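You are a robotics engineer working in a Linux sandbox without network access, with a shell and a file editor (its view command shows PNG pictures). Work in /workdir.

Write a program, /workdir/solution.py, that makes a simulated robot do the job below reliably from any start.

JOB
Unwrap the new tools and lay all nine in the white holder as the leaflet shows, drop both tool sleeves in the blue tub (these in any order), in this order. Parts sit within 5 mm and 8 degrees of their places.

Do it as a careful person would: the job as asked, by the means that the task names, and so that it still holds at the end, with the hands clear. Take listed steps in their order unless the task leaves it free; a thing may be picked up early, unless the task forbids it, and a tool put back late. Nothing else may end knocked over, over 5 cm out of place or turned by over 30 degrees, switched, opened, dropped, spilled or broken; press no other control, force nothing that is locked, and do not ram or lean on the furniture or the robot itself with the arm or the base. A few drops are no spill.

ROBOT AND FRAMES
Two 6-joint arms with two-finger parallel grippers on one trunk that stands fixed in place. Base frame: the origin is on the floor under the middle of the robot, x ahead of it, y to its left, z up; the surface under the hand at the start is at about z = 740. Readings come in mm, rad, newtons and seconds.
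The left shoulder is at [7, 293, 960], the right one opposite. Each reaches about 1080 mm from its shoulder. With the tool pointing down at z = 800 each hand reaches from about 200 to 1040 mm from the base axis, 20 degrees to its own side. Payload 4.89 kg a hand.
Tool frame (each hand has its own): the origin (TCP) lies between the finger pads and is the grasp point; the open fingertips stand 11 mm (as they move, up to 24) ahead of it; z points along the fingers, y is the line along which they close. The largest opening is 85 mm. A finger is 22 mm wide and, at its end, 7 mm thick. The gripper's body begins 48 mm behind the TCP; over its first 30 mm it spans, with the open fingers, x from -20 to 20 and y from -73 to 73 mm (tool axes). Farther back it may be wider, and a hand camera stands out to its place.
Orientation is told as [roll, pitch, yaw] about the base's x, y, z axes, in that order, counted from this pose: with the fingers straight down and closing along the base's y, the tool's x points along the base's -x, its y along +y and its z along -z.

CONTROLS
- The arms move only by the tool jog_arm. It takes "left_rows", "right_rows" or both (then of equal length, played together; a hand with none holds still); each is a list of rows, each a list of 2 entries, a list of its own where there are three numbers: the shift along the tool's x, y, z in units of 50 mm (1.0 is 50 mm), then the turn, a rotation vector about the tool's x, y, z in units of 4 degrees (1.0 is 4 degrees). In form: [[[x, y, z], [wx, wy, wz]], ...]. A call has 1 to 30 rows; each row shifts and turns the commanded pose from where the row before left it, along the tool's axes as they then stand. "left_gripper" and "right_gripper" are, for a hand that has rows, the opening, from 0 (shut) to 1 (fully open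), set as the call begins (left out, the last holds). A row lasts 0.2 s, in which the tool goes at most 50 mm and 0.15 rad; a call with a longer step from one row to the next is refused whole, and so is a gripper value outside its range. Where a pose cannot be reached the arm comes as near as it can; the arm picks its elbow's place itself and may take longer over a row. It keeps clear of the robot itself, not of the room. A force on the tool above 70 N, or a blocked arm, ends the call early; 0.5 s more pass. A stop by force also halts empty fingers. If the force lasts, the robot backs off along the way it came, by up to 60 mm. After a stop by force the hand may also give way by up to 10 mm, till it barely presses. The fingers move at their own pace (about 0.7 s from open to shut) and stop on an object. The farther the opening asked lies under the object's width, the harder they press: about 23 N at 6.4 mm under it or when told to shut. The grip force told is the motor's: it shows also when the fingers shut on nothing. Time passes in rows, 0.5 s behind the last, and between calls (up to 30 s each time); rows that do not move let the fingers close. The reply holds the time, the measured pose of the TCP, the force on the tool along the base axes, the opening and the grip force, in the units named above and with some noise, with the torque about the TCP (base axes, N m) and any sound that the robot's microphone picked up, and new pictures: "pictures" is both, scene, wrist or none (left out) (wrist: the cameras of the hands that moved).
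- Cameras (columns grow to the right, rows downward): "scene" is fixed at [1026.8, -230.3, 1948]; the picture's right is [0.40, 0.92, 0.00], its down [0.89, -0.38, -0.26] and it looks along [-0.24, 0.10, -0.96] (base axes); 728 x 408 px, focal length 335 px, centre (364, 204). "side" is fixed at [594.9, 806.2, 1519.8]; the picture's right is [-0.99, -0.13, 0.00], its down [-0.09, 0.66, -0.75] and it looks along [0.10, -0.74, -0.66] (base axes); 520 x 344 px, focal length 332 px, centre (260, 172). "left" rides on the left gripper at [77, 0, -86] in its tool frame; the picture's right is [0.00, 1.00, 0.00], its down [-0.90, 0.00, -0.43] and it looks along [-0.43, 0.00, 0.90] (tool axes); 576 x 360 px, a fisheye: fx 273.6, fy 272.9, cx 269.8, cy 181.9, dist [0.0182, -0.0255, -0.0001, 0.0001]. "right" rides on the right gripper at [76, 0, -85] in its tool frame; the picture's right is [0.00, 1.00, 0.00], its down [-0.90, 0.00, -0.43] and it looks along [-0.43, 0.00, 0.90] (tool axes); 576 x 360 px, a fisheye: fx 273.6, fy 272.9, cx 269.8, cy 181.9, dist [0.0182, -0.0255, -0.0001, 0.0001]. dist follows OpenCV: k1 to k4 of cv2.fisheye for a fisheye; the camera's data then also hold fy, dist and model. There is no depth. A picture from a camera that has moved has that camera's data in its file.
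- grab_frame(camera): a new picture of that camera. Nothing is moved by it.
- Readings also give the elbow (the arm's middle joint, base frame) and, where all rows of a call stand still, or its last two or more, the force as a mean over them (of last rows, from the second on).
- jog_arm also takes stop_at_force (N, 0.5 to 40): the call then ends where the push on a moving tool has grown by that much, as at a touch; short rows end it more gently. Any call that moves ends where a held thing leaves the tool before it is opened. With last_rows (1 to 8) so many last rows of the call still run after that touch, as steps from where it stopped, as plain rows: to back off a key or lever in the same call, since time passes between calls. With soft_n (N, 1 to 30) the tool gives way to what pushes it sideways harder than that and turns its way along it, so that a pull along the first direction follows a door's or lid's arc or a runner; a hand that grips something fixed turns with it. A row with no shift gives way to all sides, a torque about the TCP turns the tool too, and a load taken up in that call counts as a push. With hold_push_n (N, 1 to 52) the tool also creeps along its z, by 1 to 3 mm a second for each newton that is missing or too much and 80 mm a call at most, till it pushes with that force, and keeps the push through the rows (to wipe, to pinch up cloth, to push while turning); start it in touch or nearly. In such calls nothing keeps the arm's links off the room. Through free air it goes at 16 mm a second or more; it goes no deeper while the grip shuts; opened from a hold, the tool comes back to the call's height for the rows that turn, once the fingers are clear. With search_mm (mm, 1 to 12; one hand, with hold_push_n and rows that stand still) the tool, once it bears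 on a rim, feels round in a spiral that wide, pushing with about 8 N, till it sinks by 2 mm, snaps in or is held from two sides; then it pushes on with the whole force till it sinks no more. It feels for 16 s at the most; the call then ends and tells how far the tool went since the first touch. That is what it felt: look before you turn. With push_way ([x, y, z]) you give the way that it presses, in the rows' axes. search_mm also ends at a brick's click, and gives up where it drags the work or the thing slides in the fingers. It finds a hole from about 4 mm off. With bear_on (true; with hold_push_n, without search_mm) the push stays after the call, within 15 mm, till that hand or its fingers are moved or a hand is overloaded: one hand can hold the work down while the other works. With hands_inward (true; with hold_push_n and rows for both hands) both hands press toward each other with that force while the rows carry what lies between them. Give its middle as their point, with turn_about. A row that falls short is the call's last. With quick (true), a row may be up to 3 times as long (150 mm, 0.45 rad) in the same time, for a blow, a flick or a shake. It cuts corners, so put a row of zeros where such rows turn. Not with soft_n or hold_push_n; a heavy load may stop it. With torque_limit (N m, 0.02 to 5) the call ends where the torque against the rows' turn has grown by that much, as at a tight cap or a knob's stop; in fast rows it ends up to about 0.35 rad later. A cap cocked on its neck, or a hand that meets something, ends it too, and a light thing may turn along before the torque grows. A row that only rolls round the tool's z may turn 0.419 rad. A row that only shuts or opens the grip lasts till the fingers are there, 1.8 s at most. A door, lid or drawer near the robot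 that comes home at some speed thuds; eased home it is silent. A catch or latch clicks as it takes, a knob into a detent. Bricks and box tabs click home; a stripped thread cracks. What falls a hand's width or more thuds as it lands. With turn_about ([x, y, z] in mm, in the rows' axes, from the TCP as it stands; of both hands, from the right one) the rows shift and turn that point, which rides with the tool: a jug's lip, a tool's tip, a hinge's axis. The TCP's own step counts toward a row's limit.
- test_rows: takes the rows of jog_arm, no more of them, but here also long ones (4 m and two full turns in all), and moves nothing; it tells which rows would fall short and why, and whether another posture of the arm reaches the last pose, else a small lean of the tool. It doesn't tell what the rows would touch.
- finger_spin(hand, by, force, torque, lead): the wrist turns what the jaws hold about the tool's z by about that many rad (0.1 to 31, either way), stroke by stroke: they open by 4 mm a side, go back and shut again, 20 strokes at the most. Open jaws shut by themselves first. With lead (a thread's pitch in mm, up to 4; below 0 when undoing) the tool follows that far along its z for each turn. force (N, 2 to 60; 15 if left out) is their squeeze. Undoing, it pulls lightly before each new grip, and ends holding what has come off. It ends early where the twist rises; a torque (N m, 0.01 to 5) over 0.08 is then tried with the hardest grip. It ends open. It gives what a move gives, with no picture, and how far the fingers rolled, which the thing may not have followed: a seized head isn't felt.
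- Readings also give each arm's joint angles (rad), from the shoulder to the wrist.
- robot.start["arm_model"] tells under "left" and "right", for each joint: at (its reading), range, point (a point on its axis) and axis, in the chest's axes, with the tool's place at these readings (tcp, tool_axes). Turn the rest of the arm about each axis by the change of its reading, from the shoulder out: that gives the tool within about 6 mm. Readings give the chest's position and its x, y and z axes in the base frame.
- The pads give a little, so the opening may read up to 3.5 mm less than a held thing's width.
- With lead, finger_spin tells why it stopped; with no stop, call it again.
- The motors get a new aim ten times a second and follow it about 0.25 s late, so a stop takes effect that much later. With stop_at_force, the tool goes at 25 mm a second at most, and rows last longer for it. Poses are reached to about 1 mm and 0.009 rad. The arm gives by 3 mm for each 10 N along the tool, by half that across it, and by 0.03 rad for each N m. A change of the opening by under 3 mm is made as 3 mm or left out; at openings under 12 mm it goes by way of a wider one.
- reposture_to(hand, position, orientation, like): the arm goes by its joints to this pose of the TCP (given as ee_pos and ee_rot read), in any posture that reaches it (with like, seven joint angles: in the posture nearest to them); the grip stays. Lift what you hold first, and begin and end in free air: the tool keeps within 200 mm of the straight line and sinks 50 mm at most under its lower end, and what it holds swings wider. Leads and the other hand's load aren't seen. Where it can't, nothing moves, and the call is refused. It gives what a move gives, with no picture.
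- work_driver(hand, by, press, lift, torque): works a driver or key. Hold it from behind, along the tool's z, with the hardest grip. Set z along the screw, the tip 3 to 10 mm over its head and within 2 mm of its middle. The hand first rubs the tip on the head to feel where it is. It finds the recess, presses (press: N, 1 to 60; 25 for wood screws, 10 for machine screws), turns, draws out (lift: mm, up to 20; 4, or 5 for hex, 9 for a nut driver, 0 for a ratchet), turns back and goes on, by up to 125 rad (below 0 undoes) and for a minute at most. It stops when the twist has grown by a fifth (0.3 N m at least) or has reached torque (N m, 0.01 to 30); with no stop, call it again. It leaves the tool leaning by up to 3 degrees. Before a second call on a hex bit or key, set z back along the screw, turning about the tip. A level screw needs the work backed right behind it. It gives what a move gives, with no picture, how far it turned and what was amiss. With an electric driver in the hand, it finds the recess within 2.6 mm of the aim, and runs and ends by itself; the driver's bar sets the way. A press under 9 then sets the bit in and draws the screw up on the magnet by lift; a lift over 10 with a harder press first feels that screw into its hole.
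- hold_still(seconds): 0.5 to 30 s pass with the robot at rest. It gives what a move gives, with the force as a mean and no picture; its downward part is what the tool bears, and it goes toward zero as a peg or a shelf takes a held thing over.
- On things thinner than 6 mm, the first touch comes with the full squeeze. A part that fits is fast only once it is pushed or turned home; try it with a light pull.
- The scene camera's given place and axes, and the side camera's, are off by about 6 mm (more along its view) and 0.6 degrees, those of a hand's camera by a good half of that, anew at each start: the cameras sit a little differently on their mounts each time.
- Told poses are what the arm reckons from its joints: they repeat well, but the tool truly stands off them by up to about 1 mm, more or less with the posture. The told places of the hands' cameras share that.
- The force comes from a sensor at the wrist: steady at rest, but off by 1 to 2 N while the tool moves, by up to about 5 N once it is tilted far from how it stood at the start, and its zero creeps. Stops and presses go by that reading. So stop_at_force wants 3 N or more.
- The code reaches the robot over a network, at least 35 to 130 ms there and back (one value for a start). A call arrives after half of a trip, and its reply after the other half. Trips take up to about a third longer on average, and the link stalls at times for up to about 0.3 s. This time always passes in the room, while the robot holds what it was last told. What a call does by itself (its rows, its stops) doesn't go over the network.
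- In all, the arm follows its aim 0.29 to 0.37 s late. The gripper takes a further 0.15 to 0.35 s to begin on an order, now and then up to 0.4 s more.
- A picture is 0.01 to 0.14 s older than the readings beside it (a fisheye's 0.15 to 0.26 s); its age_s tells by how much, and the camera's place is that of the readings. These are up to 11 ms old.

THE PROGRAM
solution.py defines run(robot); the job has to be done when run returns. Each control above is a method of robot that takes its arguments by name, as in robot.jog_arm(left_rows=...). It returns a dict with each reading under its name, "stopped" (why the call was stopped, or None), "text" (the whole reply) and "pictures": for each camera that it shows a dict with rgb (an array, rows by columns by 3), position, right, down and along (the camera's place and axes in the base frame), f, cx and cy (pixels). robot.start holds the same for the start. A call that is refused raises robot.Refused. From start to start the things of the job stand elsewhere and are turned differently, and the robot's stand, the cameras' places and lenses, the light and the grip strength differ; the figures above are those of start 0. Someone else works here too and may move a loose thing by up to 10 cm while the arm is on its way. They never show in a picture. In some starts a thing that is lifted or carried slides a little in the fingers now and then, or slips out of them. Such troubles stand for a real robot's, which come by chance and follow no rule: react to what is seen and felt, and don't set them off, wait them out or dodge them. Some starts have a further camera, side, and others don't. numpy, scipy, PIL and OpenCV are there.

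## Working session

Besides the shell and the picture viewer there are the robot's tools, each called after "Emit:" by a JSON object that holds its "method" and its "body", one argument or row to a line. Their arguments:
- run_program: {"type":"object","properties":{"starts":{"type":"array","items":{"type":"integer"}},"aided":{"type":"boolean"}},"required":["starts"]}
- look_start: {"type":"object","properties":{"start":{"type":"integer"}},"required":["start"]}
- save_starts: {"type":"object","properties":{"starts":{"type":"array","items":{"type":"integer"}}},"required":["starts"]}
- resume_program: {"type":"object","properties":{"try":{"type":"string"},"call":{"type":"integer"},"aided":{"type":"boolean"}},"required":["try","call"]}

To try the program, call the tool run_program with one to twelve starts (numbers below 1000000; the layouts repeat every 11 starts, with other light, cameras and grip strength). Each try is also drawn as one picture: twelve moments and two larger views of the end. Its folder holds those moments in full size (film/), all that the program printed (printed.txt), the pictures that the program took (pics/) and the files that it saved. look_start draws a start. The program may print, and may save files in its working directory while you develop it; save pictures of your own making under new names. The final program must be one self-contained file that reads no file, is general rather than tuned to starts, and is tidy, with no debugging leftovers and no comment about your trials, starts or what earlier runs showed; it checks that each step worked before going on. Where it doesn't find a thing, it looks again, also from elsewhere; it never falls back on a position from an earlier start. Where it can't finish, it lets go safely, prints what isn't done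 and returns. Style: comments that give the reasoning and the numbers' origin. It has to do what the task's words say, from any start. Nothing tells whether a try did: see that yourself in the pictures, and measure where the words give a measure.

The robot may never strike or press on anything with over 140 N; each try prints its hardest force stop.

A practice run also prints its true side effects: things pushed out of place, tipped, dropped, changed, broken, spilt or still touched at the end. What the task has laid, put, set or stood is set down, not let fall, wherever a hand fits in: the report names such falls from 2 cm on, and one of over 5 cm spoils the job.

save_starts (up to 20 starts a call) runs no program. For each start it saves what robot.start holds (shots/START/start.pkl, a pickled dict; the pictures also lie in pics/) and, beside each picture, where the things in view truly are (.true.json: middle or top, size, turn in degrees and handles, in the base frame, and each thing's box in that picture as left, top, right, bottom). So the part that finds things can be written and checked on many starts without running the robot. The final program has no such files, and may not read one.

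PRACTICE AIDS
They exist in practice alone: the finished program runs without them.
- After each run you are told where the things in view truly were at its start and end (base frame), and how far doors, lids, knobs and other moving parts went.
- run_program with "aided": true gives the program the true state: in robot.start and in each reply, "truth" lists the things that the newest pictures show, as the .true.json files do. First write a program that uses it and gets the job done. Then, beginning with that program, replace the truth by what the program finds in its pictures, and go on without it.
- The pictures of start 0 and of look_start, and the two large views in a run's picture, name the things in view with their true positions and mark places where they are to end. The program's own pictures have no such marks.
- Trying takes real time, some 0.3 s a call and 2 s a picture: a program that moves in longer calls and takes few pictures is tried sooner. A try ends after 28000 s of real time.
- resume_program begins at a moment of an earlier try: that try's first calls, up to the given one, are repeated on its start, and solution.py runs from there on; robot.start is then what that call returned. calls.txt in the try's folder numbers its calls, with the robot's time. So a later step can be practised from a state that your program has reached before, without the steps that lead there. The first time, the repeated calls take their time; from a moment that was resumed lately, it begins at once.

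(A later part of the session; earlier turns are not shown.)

```bash
cd /workdir && cat mk.sh && wc -l src/* && ls runs | tail -5
```

```text
#!/bin/bash
cd /workdir; cat src/[0-9]*.py > solution.py
[ "$1" = final ] || cat src/debug.py >> solution.py
[ -n "$2" ] && cat "$2" >> solution.py
python3 -m py_compile solution.py && python3 -m pyflakes solution.py 2>/dev/null; rm -rf __pycache__; wc -l solution.py
  115 src/10_core.py
  115 src/20_view.py
  125 src/30_holder.py
  243 src/40_parts.py
   81 src/45_sleeves.py
  149 src/50_arm.py
  176 src/60_plan.py
  527 src/70_job.py
   91 src/debug.py
 1622 total
022_start406
022_start407
022_start408
022_start409
022_start410
```

```bash
cd /workdir && cat src/70_job*
```

```text
# ----------------------------------------------------------------------------------------------
# The job. One arm works at a time and the other waits far off, for the hands can hit each other.
# The left arm serves what the leaflet puts on the left, the pot brushes; the right arm the rest.
# ----------------------------------------------------------------------------------------------

TABLE = 740.0  # as stated; each arm then feels for the true height
# Stations (x, y, yaw in the holder's frame) from which a hand's camera sees its half of the table,
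# and the ranges of x and y that are searched there.
STATIONS = {'left': ((0, 430, 0), (130, 430, 0), (60, 480, 90)),
            'right': ((-10, -450, 0), (170, -450, 0), (200, -520, 90), (200, -330, 90),
                      (190, -120, 90))}
HALVES = {'left': ((-180, 280), (-30, 620)), 'right': ((-180, 500), (-620, 60))}
# Where the tips of the empty sleeves wait, on the side table, until all tools are laid.
SLEEVE_RESTS = {'long sleeve': (-115, -1000), 'short sleeve': (-15, -830)}


class Job:
    def __init__(self, robot):
        self.robot = robot
        self.left, self.right = self.arms = Arm(robot, 'left'), Arm(robot, 'right')
        self.seen = {}      # where each thing was last seen
        self.aim = {}       # for each part laid: how far off its place to aim the next time
        self.astray = set()  # parts that slipped or were missed, and may lie propped on something
        self.missed = []    # tool poses at which a grip failed
        self.binned = {}    # for each sleeve let go in the tub: how much film was seen there
        self.todo = ['finding the holder', *(f'laying the {name}' for name in PLACES),
                     *(f'dropping the {name} in the tub' for name in SLEEVES)]

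    # ---- Order of work -------------------------------------------------------------------------

    def work(self):
        self.find_holder()
        if not all(self.persist(self.calibrate, arm) for arm in self.arms):
            return
        self.tick('finding the holder', True)
        self.survey(self.right, ['tub', *list(PLACES)[3:], *SLEEVES], 0)
        for name in SLEEVES:
            self.persist(self.unwrap, name, 10)
        emptied = [name for name in SLEEVES if not self.wrapped(name)]
        self.lay_all()
        self.lay_all()  # a later step, or someone else, may have disturbed an earlier one
        for name in emptied:
            self.tick(f'dropping the {name} in the tub', self.persist(self.drop_in_tub, name))
        self.lay_all()  # it has to hold at the end

    def lay_all(self):
        for name in PLACES:
            self.tick(f'laying the {name}', self.persist(self.lay, name, 7))

    def tick(self, task, done):
        self.todo = [other for other in self.todo if other != task] + ([] if done else [task])

    def persist(self, step, subject, tries=6):
        """Each step looks first, and tells whether its work is done; if not, it acts once."""
        for attempt in range(tries):
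            try:
                if step(subject, attempt):
                    return True
            except Missing as trouble:
                print(f'Going on without it: {trouble}')
                break
            except (Trouble, self.robot.Refused) as trouble:
                print(f'Trying again: {trouble}')
                self.free_hands()
        return False

    def free_hands(self):
        """Sets down by touch whatever a hand holds, opens the fingers and draws them out."""
        for arm in self.arms:
            with suppress(Trouble, self.robot.Refused):
                if arm.holder is not None and arm.pose[2] < arm.table + 280:
                    if arm.holding:
                        arm.feel(raised(arm.pose, arm.table + 26 - arm.pose[2]))
                    arm.grip(arm.width + 15)
                    arm.move(raised(arm.pose, 70), step=20)

    def park(self, arm):
        home = pose((520, 520 * arm.sign, TABLE + 310))
        if arm.holder is not None and apart(arm.pose, home) > 10:
            arm.travel(home, opening=85)

    def use(self, arm):
        self.park(self.right if arm is self.left else self.left)
        return arm

    def arm_for(self, name):
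        return self.use(self.left if name in POT_BRUSHES else self.right)

    # ---- The holder, and the cameras' calibration on it ----------------------------------------

    def find_holder(self):
        views = [arm.view(self.robot.start) for arm in self.arms]
        for x, y in ((640, 0), (560, 120), (720, -80), (None, None)):
            holder, score = search_holder(views, TABLE + PLATE_THICKNESS)
            if score > 0.4:  # the holder scores about 0.6
                self.left.holder = self.right.holder = holder
                return
            if x:
                for arm in self.arms:
                    arm.move(pose((x, y + 260 * arm.sign, TABLE + 340)))
                views = [arm.look() for arm in self.arms]
        raise Trouble('the holder is not to be seen')

    def calibrate(self, arm, attempt):
        """Looks at the holder from several heights and sides, and feels the plate's height."""
        self.use(arm)
        middle, bare = (130, (-5, 80)) if arm is self.left else (-140, (10, -150))
        views = []
        for x, y, z, yaw in ((80, 0, 230, 0), (90, 0, 90, 0), (10, 0, 100, 0), (40, 40, 110, 90),
                             (40, -40, 220, -90), (40, -40, 110, -90), (0, 0, 130, -150)):
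            station = pose((x - 15 * attempt, middle + y * arm.sign, z), yaw * arm.sign)
            arm.move(compose(arm.holder, station), opening=85)
            views.append(arm.look())
        holder, fix, marks = fit_holder(views, arm.holder, np.zeros(6), (14, 8, 5, 3))
        if marks < 200:  # a good fit has about three times as many
            raise Trouble("the holder's walls do not match")
        touch = compose(holder, pose((*bare, fingertip(0))))
        arm.move(raised(touch, 90), raised(touch, 20), opening=0)
        if arm.feel(raised(touch, -15)) < 2:
            raise Trouble('the plate was not felt')
        holder[2] = arm.pose[2] - fingertip(0)
        arm.move(raised(touch, 90), opening=85)
        arm.holder, arm.fix, _ = fit_holder(views, holder, fix, (4, 3, 2))
        arm.white = arm.white * plate_colour(views, arm.holder)
        return True

    # ---- Finding things ------------------------------------------------------------------------

    def obstacles(self, arm, but):
        return Relief(sum((pieces_of(name, at) for name, at in self.seen.items() if name != but),
                          fixtures(arm.holder)))

    def place(self, arm, name):
        return compose(arm.holder, pose(PLACES[name]))

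    def on_plate(self, arm, name, at):
        return name in PLACES and over_plate(arm.holder, apply(at, part_cloud(name))).any()

    def lies_flat(self, arm, name, at):
        return name not in self.astray and not self.on_plate(arm, name, at)

    def may_be(self, arm, name, at):
        """Whether what shows at a pose can be that thing: it is not a twin already known there,
        nor the leaflet's print, nor the holder's fittings before the thing was taken to them."""
        twins = VEGETABLE_BRUSHES if name in VEGETABLE_BRUSHES else ()
        return (all(apart(self.seen[twin], at) > 30 for twin in twins
                    if twin != name and twin in self.seen)
                and on_free_top(arm.holder, at[:3], -15)
                and (name in self.aim or not over_plate(arm.holder, at[:3])))

    def measure(self, arm, name, views, guess):
        """On the table a thing's height and tilt are known, in its place nearly so; anywhere else
        they must be seen."""
        kind = KINDS[name]
        on_table = self.lies_flat(arm, name, guess)
        height, pitch, spread = arm.table + kind.rest[0], kind.rest[1], (10, 10, 0.3, 0.3, 0.3, 10)
        if name in PLACES and apart(guess, self.place(arm, name)) < 15:
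            height, pitch, spread = self.place(arm, name)[2], 0, (10, 10, 5, 1.5, 2, 10)
        elif not on_table:
            height, spread = height + 10, (10, 10, 12, 12, 10, 10)
        ray = np.mean([view.origin for view in views], 0) - guess[:3]
        guess = pose(guess[:3] + ray * (height - guess[2]) / ray[2], guess[5], pitch)
        at, share = fit(views, kind.shape, guess, spread, 8 if name in PLACES else 28)
        if not on_table and self.lies_flat(arm, name, at):  # just clear of the plate after all
            return self.measure(arm, name, views, at)
        return at, share

    def spot(self, arm, name, views, frame, xs, ys):
        """Finds a thing within the ranges xs, ys of a frame, and notes where it is."""
        height = arm.table + KINDS[name].rest[0] + 10 * (not self.lies_flat(arm, name, frame))
        area = grid(pose((*frame[:2], height), arm.holder[5]), xs, ys, STEP)
        at = (self.spot_sleeve if name in SLEEVES else self.spot_rigid)(arm, name, views, area)
        if at is not None:
            self.seen[name] = at
        return at

    def spot_rigid(self, arm, name, views, area):
        last = self.seen.get(name)
        guesses = [at for _, at in search(views, KINDS[name], area) if self.may_be(arm, name, at)]
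        best, best_merit = None, 0.5  # of a real thing's outline, 60 to 100 % agree
        for rank, guess in enumerate(guesses[:3] + ([] if last is None else [last])):
            at, share = self.measure(arm, name, views, guess)
            # Of twins, the one nearest to the last place is meant. The last place itself serves
            # only where the search sees nothing, since a handle's sides fit anywhere along it.
            merit = (share - 0.03 * rank * (name in PLACES)
                     - (0 if last is None else apart(at, last) / 1500))
            if merit > best_merit:
                best, best_merit = at, merit
        return best

    def spot_sleeve(self, arm, name, views, area):
        """Of the patches of film on the bare table: the nearest to where the sleeve last was, or
        else the likest in length."""
        allowed = on_free_top(arm.holder, area, -10) & ~over_plate(arm.holder, area, 12)
        allowed &= local(arm.holder, area)[..., 1] < -20  # well clear of the white leaflet
        if 'tub' in self.seen:
            allowed &= Relief(pieces_of('tub', self.seen['tub'])).under(area, 10) == 0
        bare, last = self.obstacles(arm, name).under(area, 8) == 0, self.seen.get(name)
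        patches = [(abs(length - KINDS[name].size[0]) if last is None else apart(at, last), at)
                   for at, length in film_patches(views, area, allowed, bare)]
        return min(patches, key=lambda patch: patch[0], default=(0, None))[1]

    def survey(self, arm, names, attempt):
        """Looks over an arm's half of the table, from other stations at each attempt."""
        self.use(arm)
        shift = np.array([(0, 0, 0), (-50, -70 * arm.sign, -50), (20, 40 * arm.sign, 30)][attempt])
        stations = list(STATIONS[arm.side])
        xs, ys = HALVES[arm.side]
        if attempt:  # a thing may have slipped over the holder, or on the way to the side table
            stations += [(60, 130 * arm.sign, 0)] + [(0, -760, 0)] * (arm is self.right)
            ys = (-1050, ys[1]) if arm is self.right else ys
        views = []
        for x, y, yaw in stations:
            arm.travel(compose(arm.holder, pose(shift + (x, y, 230), yaw)), opening=85)
            views.append(arm.look())
        for name in names:
            self.seen.pop(name, None)
        for name in names:
            self.spot(arm, name, views, arm.holder, xs, ys)

    def look_over(self, arm, name):
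        """Views of a thing from just far enough to show all of it; two where depth is wanted."""
        kind, at = KINDS[name], self.seen[name]
        target = arm.wound(level(at), kind.period, limit=150)
        tool = arm.aimed(target, max(120, 0.65 * kind.size[0]))
        arm.travel(tool, opening=85)
        views = [arm.look()]
        if not self.lies_flat(arm, name, at):
            arm.move(compose(tool, pose((25, 75 * arm.sign, 0))))
            views.append(arm.look())
        return views

    def inspect(self, arm, name):
        """Finds a thing anew from close by: it may have been moved by 10 cm since it was seen.
        Returns its pose and the view."""
        attempts = iter(range(3))
        for _ in range(7):
            if name in self.seen:
                last, views = self.seen[name], self.look_over(arm, name)
                reach = 120 + KINDS[name].size[0] / 2
                at = self.spot(arm, name, views, last, (-reach, reach), (-reach, reach))
                if at is not None:
                    if (apart(at, last) < 25 and abs(wrap(at[5] - last[5], 180)) < 30
                            and (len(views) > 1 or self.lies_flat(arm, name, at))):
                        return at, views[0]
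                    continue
            attempt = next(attempts, None)
            if attempt is None:
                break
            kin = POT_BRUSHES if name in POT_BRUSHES else ()
            self.survey(arm, [name] + [n for n in kin if n != name and n not in self.seen], attempt)
        raise Missing(f'the {name} is not to be found')

    # ---- Laying a part -------------------------------------------------------------------------

    def lay(self, name, attempt):
        arm, kind = self.arm_for(name), KINDS[name]
        place = self.place(arm, name)
        if 'tub' in self.seen and name not in self.aim and apart(self.seen.get(name, place),
                                                                 self.seen['tub']) < 330:
            self.inspect(self.use(self.right), 'tub')  # the one high thing that can be moved
        at, _ = self.inspect(self.use(arm), name)
        miss = at - place
        miss[5] = wrap(miss[5], kind.period)
        # A part just laid is set right unless it lies well within the 5 mm and 8 degrees allowed.
        # At a later check, or after three tries, only the error of measuring is kept in hand.
        share = 0.6 if 0 < attempt < 4 else 0.85
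        if apart(at, place) < 5 * share and abs(miss[2]) < 5 and max(abs(miss[3:])) < 8 * share:
            return True

        # A part close to its place is simply set right. One that lies anyhow is first moved to
        # the bare table, where it settles flat.
        relief, grip = self.obstacles(arm, name), None
        at[3] = 0  # the pads square it up
        if apart(at, place) < 10 and miss[2] < 6 and abs(miss[5]) < 10 and name not in self.astray:
            grip = upright_grip(arm, kind, at, Relief([]))
        elif self.lies_flat(arm, name, at):
            grip = upright_grip(arm, kind, at, relief)
        if grip is None:
            self.fetch(arm, name, at, relief)
            return False
        if name in self.aim and apart(at, place) < 10:
            self.aim[name] = np.clip(self.aim[name] - 0.6 * miss * [1, 1, 0, 0, 0, 0], -4, 4)
        held = self.pick(arm, name, at, grip)
        place[5] += 180 * round((held[5] + arm.holder[5]) / 180) * (kind.period == 180)
        self.put(arm, name, held, place + self.aim.setdefault(name, np.zeros(6)), True)
        return False

    def fetch(self, arm, name, at, relief):
        """Moves a part that cannot be taken upright to a place where it can. A grip that has
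        failed is not tried again."""
        grips = [grip for grip in other_grips(arm, KINDS[name], at, relief)
                 if all(np.linalg.norm(grip.tool - tool) > 10 for tool in self.missed)]
        spots = list(islice(free_spots(arm, name, at, relief), 40))
        for grip, spot in product(grips[:30], spots):
            there = arm.wound(compose(spot, compose(inverse(at), grip.tool)))
            if not replace(grip, tool=there).hindrance(arm, relief, 4):
                return self.put(arm, name, self.pick(arm, name, at, grip), spot, False)
        raise Trouble(f'there is no way to take the {name}')

    def pick(self, arm, name, at, grip):
        """Grips a part and returns its pose in the hand. The last 85 mm, from over the height of
        the tub's rim, go by touch."""
        self.astray.add(name)
        arm.travel(raised(grip.tool, 85), opening=grip.opening)
        if arm.feel(raised(grip.tool, 45), grip.tool, force=5) < 6:
            arm.grip(0)
        if abs(arm.width - grip.width) > 6:
            self.missed.append(grip.tool)
            raise Trouble(f'the fingers did not get hold of the {name}')
        return compose(inverse(raised(grip.tool, arm.pose[2] - grip.tool[2])), at)

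    def put(self, arm, name, held, goal, exactly):
        """Carries a part to its goal and sets it down by touch. One that lands high in the holder
        stands on a wall, and is tried again a little aside. A pot brush that lands high on the
        table stands on the edge of its head, and is leant over so that it sinks flat."""
        kind, width = KINDS[name], arm.width
        if exactly:
            sides = (0, 0), (0, 0), (2.5, 0), (-2.5, 0), (0, 2.5), (0, -2.5)
            too_high, goals = 4.5, [compose(goal, pose((*side, 0))) for side in sides]
        else:
            too_high, goals = 15, [goal] + [goal + (0, 0, 0, 35, 0, 0)] * (name in POT_BRUSHES)
        end = arm.wound(compose(goal, inverse(held)))
        try:
            arm.move(*carry_way(arm, name, held, end, self.obstacles(arm, name)), step=25)
            for tried, goal in enumerate(goals):
                if tried:
                    arm.move(raised(arm.pose, 14))
                if abs(arm.width - width) > 5:
                    raise Trouble(f'the {name} slipped out')
                if exactly:
                    held = self.in_hand(arm, kind, held)
                end = arm.wound(compose(goal, inverse(held)))
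                arm.move(raised(end, arm.pose[2] - end[2]))
                arm.feel(raised(end, -8))
                if arm.pose[2] < end[2] + too_high:
                    break
        finally:
            self.seen[name] = raised(compose(arm.pose, held), min(0, end[2] - arm.pose[2]))
        arm.grip(arm.width + 10)
        self.astray.discard(name)
        arm.move(raised(arm.pose, 60), step=20)

    def in_hand(self, arm, kind, held):
        """The pads fix a part sideways and in yaw, but it may slide along them or pivot."""
        at, share = fit([arm.look()], kind.shaded or kind.shape, compose(arm.pose, held),
                        (8, 0.3, 1, 0.3, 1, 0.3), 9)
        return compose(inverse(arm.pose), at) if share > 0.25 else held

    # ---- The sleeves ---------------------------------------------------------------------------

    def wrapped(self, name):
        """The tools that may be in a sleeve, since they have not been seen outside it."""
        return [tool for tool in SLEEVES[name] if tool not in self.seen]

    def pinch(self, arm, point, opening, away=0.0):
        """Closes the fingers on film lying on the table; their tips sweep 0.6 mm over it. Where
        they land on the tool inside, they try again `away` mm on. Returns the hand's pose."""
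        first = arm.wound(pose((*point[:2], arm.table + fingertip(0) + 0.6), point[5]))
        if not arm.reaches(raised(first, 50)):
            raise Trouble('the sleeve lies out of reach')
        arm.travel(raised(first, 85), opening=opening)
        for shift in dict.fromkeys((0, away, 2 * away)):
            tool = compose(first, pose((shift, 0, 0)))
            arm.move(raised(tool, 40))
            if arm.feel(tool, force=5) < 4:
                break
        arm.grip(0)
        if not arm.holding or arm.width > 6:
            raise Trouble(f'the fingers closed to {arm.width:.0f} mm on the sleeve')
        return tool

    def look_at_end(self, arm, point):
        """A view from nearly straight above, in which the film's height does not matter."""
        arm.travel(arm.wound(compose(point, pose((45, 0, 110))), limit=165), opening=85)
        return arm.look()

    def unwrap(self, name, attempt):
        """Takes a sleeve by its closed tip, pulls it off its tool if it holds one, and lays it on
        the side table, where no part is carried over it."""
        arm, kind = self.use(self.right), KINDS[name]
        length = kind.size[0]
        if self.wrapped(name) and attempt:
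            self.survey(arm, self.wrapped(name), attempt % 3)
        at, _ = self.inspect(arm, name)
        aside = local(arm.holder, at[:3])[1] < SIDE_TABLE_Y - 25
        if not self.wrapped(name) and (aside or attempt > 5):  # if need be, it can stay here
            return True
        for _ in range(4 if name == 'short sleeve' and self.wrapped(name) else 0):
            if not self.free_snag(arm, kind, at):
                break
            at, _ = self.inspect(arm, name)
        tip = find_tip(self.look_at_end(arm, compose(at, pose((-length / 2, 0, 0)))), kind, at)
        rest = arm.wound(pose(apply(arm.holder, (*SLEEVE_RESTS[name], 18)), arm.holder[5] + 90))
        if self.wrapped(name):
            self.pull_off(arm, name, at, tip, rest)
        else:
            arm.move(raised(self.pinch(arm, tip, 40), 50), step=20)
        try:
            arm.move(raised(rest, 35), step=20)
            arm.feel(rest)
        finally:
            self.seen[name] = compose(pose((*arm.pose[:2], arm.table), arm.pose[5]),
                                      pose((length / 2, 0, kind.rest[0])))
        arm.grip(30)
        arm.move(raised(rest, 80))
        return False

    def pull_off(self, arm, name, at, tip, rest):
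        """Raising the tip lets the tool slide out of the mouth by its own weight, while its head
        stays on the table. The flat brush needs the sleeve hung upright; the ladle does not."""
        length = KINDS[name].size[0]
        # The pulling hand can't see past its sleeve, so the other watches from over the holder.
        watch = pose((local(arm.holder, at[:3])[0], -190, 200), -90, -25)
        self.left.travel(compose(self.left.holder, watch))
        tool = self.pinch(arm, tip, 40, away=-3)
        back = pose(tool[:3], bearing(tool - rest))

        def pull(*steps):
            """Steps are in sleeve's lengths: toward the mouth (or back toward the rest), and up."""
            way = [apply(tool if x > 0 else back, (x * length, 0, z * length)) for x, z in steps]
            arm.move(*(pose(point, tool[5]) for point in way), step=20)

        rise = [(0.1, 0.55)] if name == 'long sleeve' else [(0.2, 0.6), (0.6, 1.05), (-0.1, 0.9)]
        pull(*rise, (-0.55, 0.47), (-0.95, 0.35))
        del self.seen[name]
        views, reach = [self.left.look()], (-length * 0.8, length * 0.8)
        if all(self.spot(self.left, content, views, at, reach, reach) is None
               for content in self.wrapped(name)):
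            # It is hung free, and laid back mouth first, on an arc that keeps it taut.
            pull((-0.3, 1.0), (0.3, 1.3), (1.15, 1.3), (1.1, 1.05), (0.55, 0.92), (0.15, 0.53))
            arm.feel(compose(tool, pose((-8, 0, 4))))
            self.seen[name] = at
            raise Trouble(f'nothing came out of the {name}')

    def free_snag(self, arm, kind, at):
        """If bristles are caught in the film, lifts that corner of the mouth, so that the brush
        sinks away from it, and lays it down a little farther out. Tells whether any were."""
        view = self.look_at_end(arm, compose(at, pose((kind.size[0] / 2 - 20, 0, 0))))
        side = snag_side(view, kind, at)
        if side:
            tool = self.pinch(arm, find_corner(view, kind, at, side), 18, away=2.5)
            arm.move(*(compose(tool, pose((x, y * side, z)))
                       for x, y, z in ((-30, 10, 90), (-5, 0, 25))), step=20)
            arm.feel(compose(tool, pose((0, 12 * side, 2))))
            arm.grip(25)
            arm.move(raised(arm.pose, 80))
        return bool(side)

    def drop_in_tub(self, name, attempt):
        arm = self.use(self.right)
        at, view = self.inspect(arm, 'tub')
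        if name in self.binned:
            within, beyond = film_at_tub(view, at, arm.holder)
            if len(beyond) * STEP ** 2 > 150:
                self.sweep_in(arm, beyond)
                return False
            if len(within) > self.binned.pop(name) + 100:
                return True
            self.survey(arm, [name], 1)  # it may lie right on the other sleeve, or outside
            if name not in self.seen:
                return len(within) > 100
        before = len(film_at_tub(view, at, arm.holder)[0])

        # Film keeps its creases. Gathered whole, it would stand as a fin as high as the tub's rim,
        # so just a small fold is pinched up (a wider one if that fails), in the middle, where both
        # ends are near the hand.
        middle, _ = self.inspect(arm, name)
        tool = self.pinch(arm, arm.wound(middle, 180), 24 + 6 * attempt)
        # The way passes beside the holder, lest a slip put white on white.
        yaw = arm.wound(at, 180)[5]
        way = [raised(tool, 150)]
        way += [pose(apply(arm.holder, (x, y, 190)), turn)
                for x, y, turn in ((-20, -480, tool[5]), (210, -420, yaw))]
        try:
            arm.move(*way, arm.aimed(pose(raised(at, 150)[:3], yaw), 30), step=20)
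        finally:
            self.seen[name] = pose((*arm.pose[:2], middle[2]), arm.pose[5])
        self.spot(arm, 'tub', [arm.look()], at, (-250, 250), (-250, 250))
        if not arm.holding:
            raise Trouble(f'the {name} slipped out')

        aside = 15 if name == 'long sleeve' else -15  # side by side, they lie lower
        tool = self.over_tub(arm, apply(arm.wound(self.seen['tub'], 180), (0, aside, 5)), 30, 10)
        arm.move(raised(tool, 70), step=20)
        arm.feel(raised(tool, 35), tool, force=6)
        arm.grip(30)
        self.binned[name] = before
        del self.seen[name]
        arm.move(raised(tool, 100), step=25)
        return False

    def over_tub(self, arm, point, opening, margin):
        """A pose with the fingertips at a point, or as far over it as the tub's rim asks."""
        at, (length, width, height) = self.seen['tub'], KINDS['tub'].size
        corners = apply(at, block((-length / 2, length / 2), (-width / 2, width / 2), [height / 2]))
        rim = Relief([corners[list(side)] for side in ((0, 1), (1, 3), (3, 2), (2, 0))])
        tool = arm.aimed(pose(point, arm.wound(at, 180)[5]), fingertip(0))
        return raised(tool, rim.headroom(apply(tool, hand_cloud(opening)), margin))

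    def sweep_in(self, arm, overhang):
        """Pushes film that lies on the rim into the tub, with shut fingers just over the rim."""
        at, size = self.seen['tub'], np.array(KINDS['tub'].size)
        outside = np.r_[local(at, overhang.mean(0))[:2], size[2] / 2 + 4]
        inner = size[:2] / 2 - 50
        inward = np.r_[np.clip(outside[:2], -inner, inner) - outside[:2], 0]
        start = outside - 30 * inward / np.linalg.norm(inward)
        way = [self.over_tub(arm, apply(at, point), 0, 5)
               for point in np.linspace(start, outside + inward, 6)]
        arm.travel(raised(way[0], 50), opening=0)
        arm.feel(*way)
        arm.move(raised(arm.pose, 70), step=20)


def run(robot):
    job = Job(robot)
    try:
        job.work()
    except (Trouble, robot.Refused) as trouble:
        print(f'Giving up: {trouble}')
        job.free_hands()
    for arm in job.arms:
        with suppress(Trouble, robot.Refused):
            job.park(arm)
    print('Not done: ' + ', '.join(job.todo) if job.todo else 'All done.')
```

```bash
cd /workdir && cat src/debug.py && cat tmp/o.py && cat tmp/check.py && cat tmp/story.py
```

```text
# ======================= DEBUG (development only) =======================
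import builtins, pickle, time, traceback
_LOG = open('log.txt', 'w'); _DATA = open('data.pkl', 'wb'); _T0 = time.time()
_S = dict(truth=[], t=0, n=0, stack=[], job=None, calls=0)
def _log(*a): builtins.print(f"{_S['t']:6.1f} {time.time() - _T0:5.0f} c{_S['calls']:<4d}" + ' ' * len(_S['stack']), *a, file=_LOG, flush=True)
def print(*a): builtins.print(*a); _log('PRINT', *a)
def _f(x):
    if isinstance(x, np.ndarray): return str(np.round(x, 1).tolist()) if x.size <= 6 else 'arr'
    if isinstance(x, Arm): return x.side
    if isinstance(x, View): return f'v{getattr(x, "n", "")}'
    if isinstance(x, Grip): return 'grip' + _f(x.tool)
    if isinstance(x, (Kind, Relief)): return '.'
    if isinstance(x, (list, tuple)): return '(' + ','.join(map(_f, x)) + ')' if len(x) < 12 and not (x and isinstance(x[0], tuple) and len(x[0]) in (2, 3) and isinstance(x[0][0], np.ndarray)) else '..'
    if isinstance(x, float): return f'{x:.2f}'
    return str(x)
_KEY = {'orange': 'orange', 'blue': 'blue-h', 'green': 'green-h', 'ladle': 'ladle', 'red': 'red b', 'cream': 'cream', 'vegetable': 'teal veg', 'tub': 'blue tub', 'long': 'tool sleeve', 'short': 'tool sleeve'}
def _err(name, at):
    T = [pose(t['centre'], t.get('yaw', at[5]), -t.get('tilt', 0)) for t in _S['truth'] if _KEY[name.split()[0]] in t['name']]
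    if not T: return ''
    t = min(T, key=lambda t: apart(t, at))
    return 'ERR ' + _f(np.r_[local(level(t), at[:3]), at[4] - t[4], wrap(at[5] - t[5], KINDS[name].period)])
def _trace(owner, name, entry=True):
    fn = getattr(owner, name) if owner else globals()[name]
    def w(*a, **k):
        if entry: _log('>', name, *map(_f, a[1:] if owner else a))
        _S['stack'].append(name)
        try: r = fn(*a, **k)
        finally: _S['stack'].pop()
        if name == 'measure': _log('measure', a[2], _f(a[4]), '->', _f(r), _err(a[2], r[0]))
        elif name == 'spot': _log('spot', a[2], _f(r), _err(a[2], r) if r is not None else '')
        elif name == 'in_hand': _log('in_hand', _f(a[3]), '->', _f(r), _err(next(n for n in KINDS if KINDS[n] is a[2]), compose(a[1].pose, r)))
        elif name == 'search': _log('search', [(round(s, 2), *np.round(p[[0, 1, 5]]).astype(int).tolist()) for s, p in r[:4]])
        elif name == 'fit':
            if _S['stack'][-1:] == ['in_hand']: _log('share', _f(r[1]))
        elif name == 'feel': _log('feel', _f(a[-1]), 'at', _f(a[0].pose), 'left', _f(r))
        elif name == 'grip': _log('grip', _f(a[1]), '->', a[0].width)
        elif name == 'carry_way': _log('way', len(r), np.round(r[::2, 2] - 740).astype(int).tolist())
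        elif name == 'film_at_tub': _log('film', len(r[0]), len(r[1]), [t['centre'] for t in _S['truth'] if 'sleeve' in t['name']])
        elif r is not None: _log('<', name, _f(r))
        return r
    if owner: setattr(owner, name, w)
    else: globals()[name] = w
for _n in 'calibrate survey inspect lay fetch pick put pinch unwrap pull_off free_snag drop_in_tub sweep_in free_hands'.split(): _trace(Job, _n)
for _n in 'measure spot in_hand'.split(): _trace(Job, _n, False)
for _n in 'feel grip'.split(): _trace(Arm, _n, False)
for _n in 'search fit search_holder fit_holder plate_colour find_tip snag_side find_corner carry_way film_at_tub'.split(): _trace(None, _n, False)
_follow = Arm.follow
def _fo(self, targets, step, opening=None, **k):
    targets = list(targets); r = _follow(self, targets, step, opening, **k)
    miss = self.pose - self.drawn_in(targets[-1])
    if r == 'it fell short' or (not r and np.linalg.norm(miss) > 4): _log('SHORT', r, _f(miss), _f(targets[-1]))
    return r
Arm.follow = _fo
_view = Arm.view
def _v(self, reply):
    v = _view(self, reply); v.n = _S['n']; _S['n'] += 1
    _S['truth'] = reply.get('truth', [])
    p = dict(v.picture); p['rgb'] = cv2.imencode('.png', p['rgb'])[1]
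    pickle.dump(dict(n=v.n, hand=self.side, pic=p, tool=self.pose, w=self.width, fix=self.fix, white=self.white, H=self.holder, truth=_S['truth'], stack=list(_S['stack']), subject=_S.get('subject'), seen=dict(_S['job'].seen)), _DATA); _DATA.flush()
    _log(f'view v{v.n}', self.side, _f(self.pose))
    return v
Arm.view = _v
_persist = Job.persist
def _p(self, step, subject, *a):
    _S['subject'] = _f(subject); return _persist(self, step, subject, *a)
Job.persist = _p
_init = Job.__init__
def _i(self, robot): _S['job'] = self; _init(self, robot)
Job.__init__ = _i
_LIMIT = [1600, 4200]
class _Abort(BaseException): pass
class _Robot:
    def __init__(s, r): s._r = r; s.start = r.start; s.Refused = r.Refused
    def __getattr__(s, n):
        def call(**k):
            rep = getattr(s._r, n)(**k); _S['calls'] += 1; _S['t'] = rep.get('t', _S['t'])
            if rep.get('stopped') and ('stop_at_force' not in k or 'left the' in rep['stopped']): _log('STOPPED', rep['stopped'])
            for h in ('left', 'right'):
                F = rep.get(h + '_ft_force')
                if F is not None and np.linalg.norm(F) > 10: _log('FORCE', h, F, rep[h + '_ee_pos'])
            if any(w in rep.get('text', '') for w in ('sound', 'thud', 'heard')): _log('SOUND', [l for l in rep['text'].splitlines() if any(w in l for w in ('sound', 'thud', 'heard'))])
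            if _S['t'] > _LIMIT[0] or time.time() - _T0 > _LIMIT[1]: raise _Abort()
            return rep
        return call
_run = run
def run(robot):
    try: _run(_Robot(robot))
    except _Abort: print('ABORT', _S['stack'], _S.get('subject'))
    except Exception: _log(traceback.format_exc()); raise
import pickle, sys, glob, numpy as np, cv2
exec(''.join(open(f).read() for f in sorted(glob.glob('/workdir/src/[0-9]*.py'))), globals())
HOLDERS={0:(705,-63),1:(655,87),2:(705,87),3:(755,137),4:(605,87),5:(705,87),6:(755,-63),7:(755,137),8:(655,-13),9:(655,-13),10:(655,87)}
KEY = {'orange': 'orange', 'blue': 'blue-h', 'green': 'green-h', 'ladle': 'ladle', 'red': 'red b', 'cream': 'cream', 'vegetable': 'teal veg', 'tub': 'blue tub', 'long': 'tool sleeve', 'short': 'tool sleeve'}
_C={}
def load(run):
    if run not in _C:
        _C.clear()
        out=[]
        with open(f'/workdir/runs/{run}/data.pkl','rb') as f:
            while True:
                try: d=pickle.load(f)
                except (EOFError,pickle.UnpicklingError): break
                d['run']=run; out.append(d)
        _C[run]=out
    return _C[run]
def view(d):
    p=dict(d['pic']); p['rgb']=cv2.imdecode(p['rgb'],1)
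    v=View(p,d['tool'],d['w'],d['fix'],d['white']); v.d=d; return v
def trueH(d): return pose((*HOLDERS[int(d['run'].split('start')[1])%11],750))
def truths(d,name):
    "true poses, moved into the arm's reckoning"
    T=[pose(t['centre'],t.get('yaw',0),-t.get('tilt',0)) for t in d['truth'] if KEY[name.split()[0]] in t['name']]
    c=(30,135 if d['hand']=='left' else -170,0); off=apply(d['H'],c)-apply(trueH(d),c)
    return [t+np.r_[off,0,0,0] for t in T]
def err(name,at,d):
    T=truths(d,name)
    if not T: return None
    t=min(T,key=lambda t:apart(t,at))
    return np.r_[local(level(t),at[:3]),at[3],at[4]-t[4],wrap(at[5]-t[5],KINDS[name].period)]
def r(x,n=1): return np.round(x,n).tolist()
def draw(v,shape=None,at=None,look=None,scale=2,crop=None,col=(255,0,255)):
    im=v.picture['rgb'] if look is None else np.repeat((np.clip(v.strength(look),0,1)*255).astype(np.uint8)[...,None],3,2)
    im=cv2.resize(im,None,fx=scale,fy=scale,interpolation=cv2.INTER_CUBIC)
    if shape is not None:
        P=[]
        for lk in {l for l,_ in shape}:
            try: pts,_=outline(v,shape,at,lk)
            except ValueError: continue
            px=(v.project(apply(at,pts))+0.5)*scale-0.5; P.append(px)
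            for x,y in px: cv2.circle(im,(int(round(x)),int(round(y))),1,col if lk else (0,255,255),-1)
        if crop:
            P=np.vstack(P); c=(P.min(0)+P.max(0))/2; w,h=crop
            x=int(np.clip(c[0]-w/2,0,im.shape[1]-w)); y=int(np.clip(c[1]-h/2,0,im.shape[0]-h)); im=im[y:y+h,x:x+w]
    im=np.ascontiguousarray(im); cv2.putText(im,f"{v.d['run'][2:]} v{v.d['n']}",(3,12),0,0.4,(255,255,0),1)
    return im
def sheet(ims,cols,name='a'):
    h=max(i.shape[0] for i in ims); w=max(i.shape[1] for i in ims)
    S=np.zeros((h*((len(ims)+cols-1)//cols),w*cols,3),np.uint8)
    for k,i in enumerate(ims): S[k//cols*h:k//cols*h+i.shape[0],k%cols*w:k%cols*w+i.shape[1]]=i
    cv2.imwrite(f'/workdir/tmp/{name}.png',S[...,::-1])
"""check.py RUNPREFIX : true end state from the last truths in data.pkl (aided runs)"""
exec(open('/workdir/tmp/o.py').read())
for run in [r_.split('/')[-1] for p in sys.argv[1].split(',') for r_ in sorted(glob.glob(f'/workdir/runs/{p}*'))]:
    D=load(run); H=trueH(D[0]); out=[]; worst=np.zeros(3)
    for name,p in PLACES.items():
        P=compose(H,pose(p)); best=None
        for d in D[::-1]:
            T=[t for t in d['truth'] if KEY[name.split()[0]] in t['name']]
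            if len(T)>=(3 if 'veg' in name else 1): best=min(T,key=lambda t:apart(t['centre'],P)); break
        e=np.array([np.linalg.norm(best['centre']-P[:3]),abs(wrap(best['yaw'],KINDS[name].period)),best['tilt']]); worst=np.maximum(worst,e)
        if e[0]>4 or e[1]>5 or e[2]>5: out.append(f"{name[:5]} {best['centre']} y{best['yaw']} t{best['tilt']}")
    print(run,r(worst),out)
import sys,re
run,name=sys.argv[1],sys.argv[2]; mx=int(sys.argv[3]) if len(sys.argv)>3 else 9
out=[];cur=None
def sh(s): return re.sub(r'(-?\d+)\.\d+',r'\1',s).replace(', ',',').replace('-0,','0,')
for l in open(f'/workdir/runs/{run}/log.txt'):
    m=re.match(r'\s*([\d.]+)\s+\d+ (c\d+)\s+(.*)',l)
    if not m: continue
    t,c,b=m.groups()
    if b.startswith('> lay '):
        cur=None
        if name in b: cur=[f'{float(t):.0f}s {c} #{b.split()[-1]}']; out.append(cur)
    elif cur is not None:
        if b.startswith('spot') and name in b: cur.append('seen'+sh(b[b.index('['):] if '[' in b else ' None').replace(' ERR ','E'))
        elif b.startswith('< inspect') and 'tub' not in cur[-1]: cur.append(b.split(',')[-1].rstrip(')'))
        elif b.startswith('> pick'): cur.append('pick'+sh(b[b.index('grip['):][4:]))
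        elif b.startswith('> fetch'): cur.append('FETCH')
        elif b.startswith('> survey'): cur.append('survey')
        elif b.startswith('feel'): cur.append('f'+sh(b.split()[-1]))
        elif b.startswith('grip 0 '): cur.append('g'+b.split()[-1])
        elif b.startswith(('DROP','FORCE','SHORT')): cur.append(sh(b)[:5])
        elif b.startswith('PRINT') and 'test drop' not in b: cur.append('!'+b[20:55])
for c in out[:mx]: print(' '.join(c))
```

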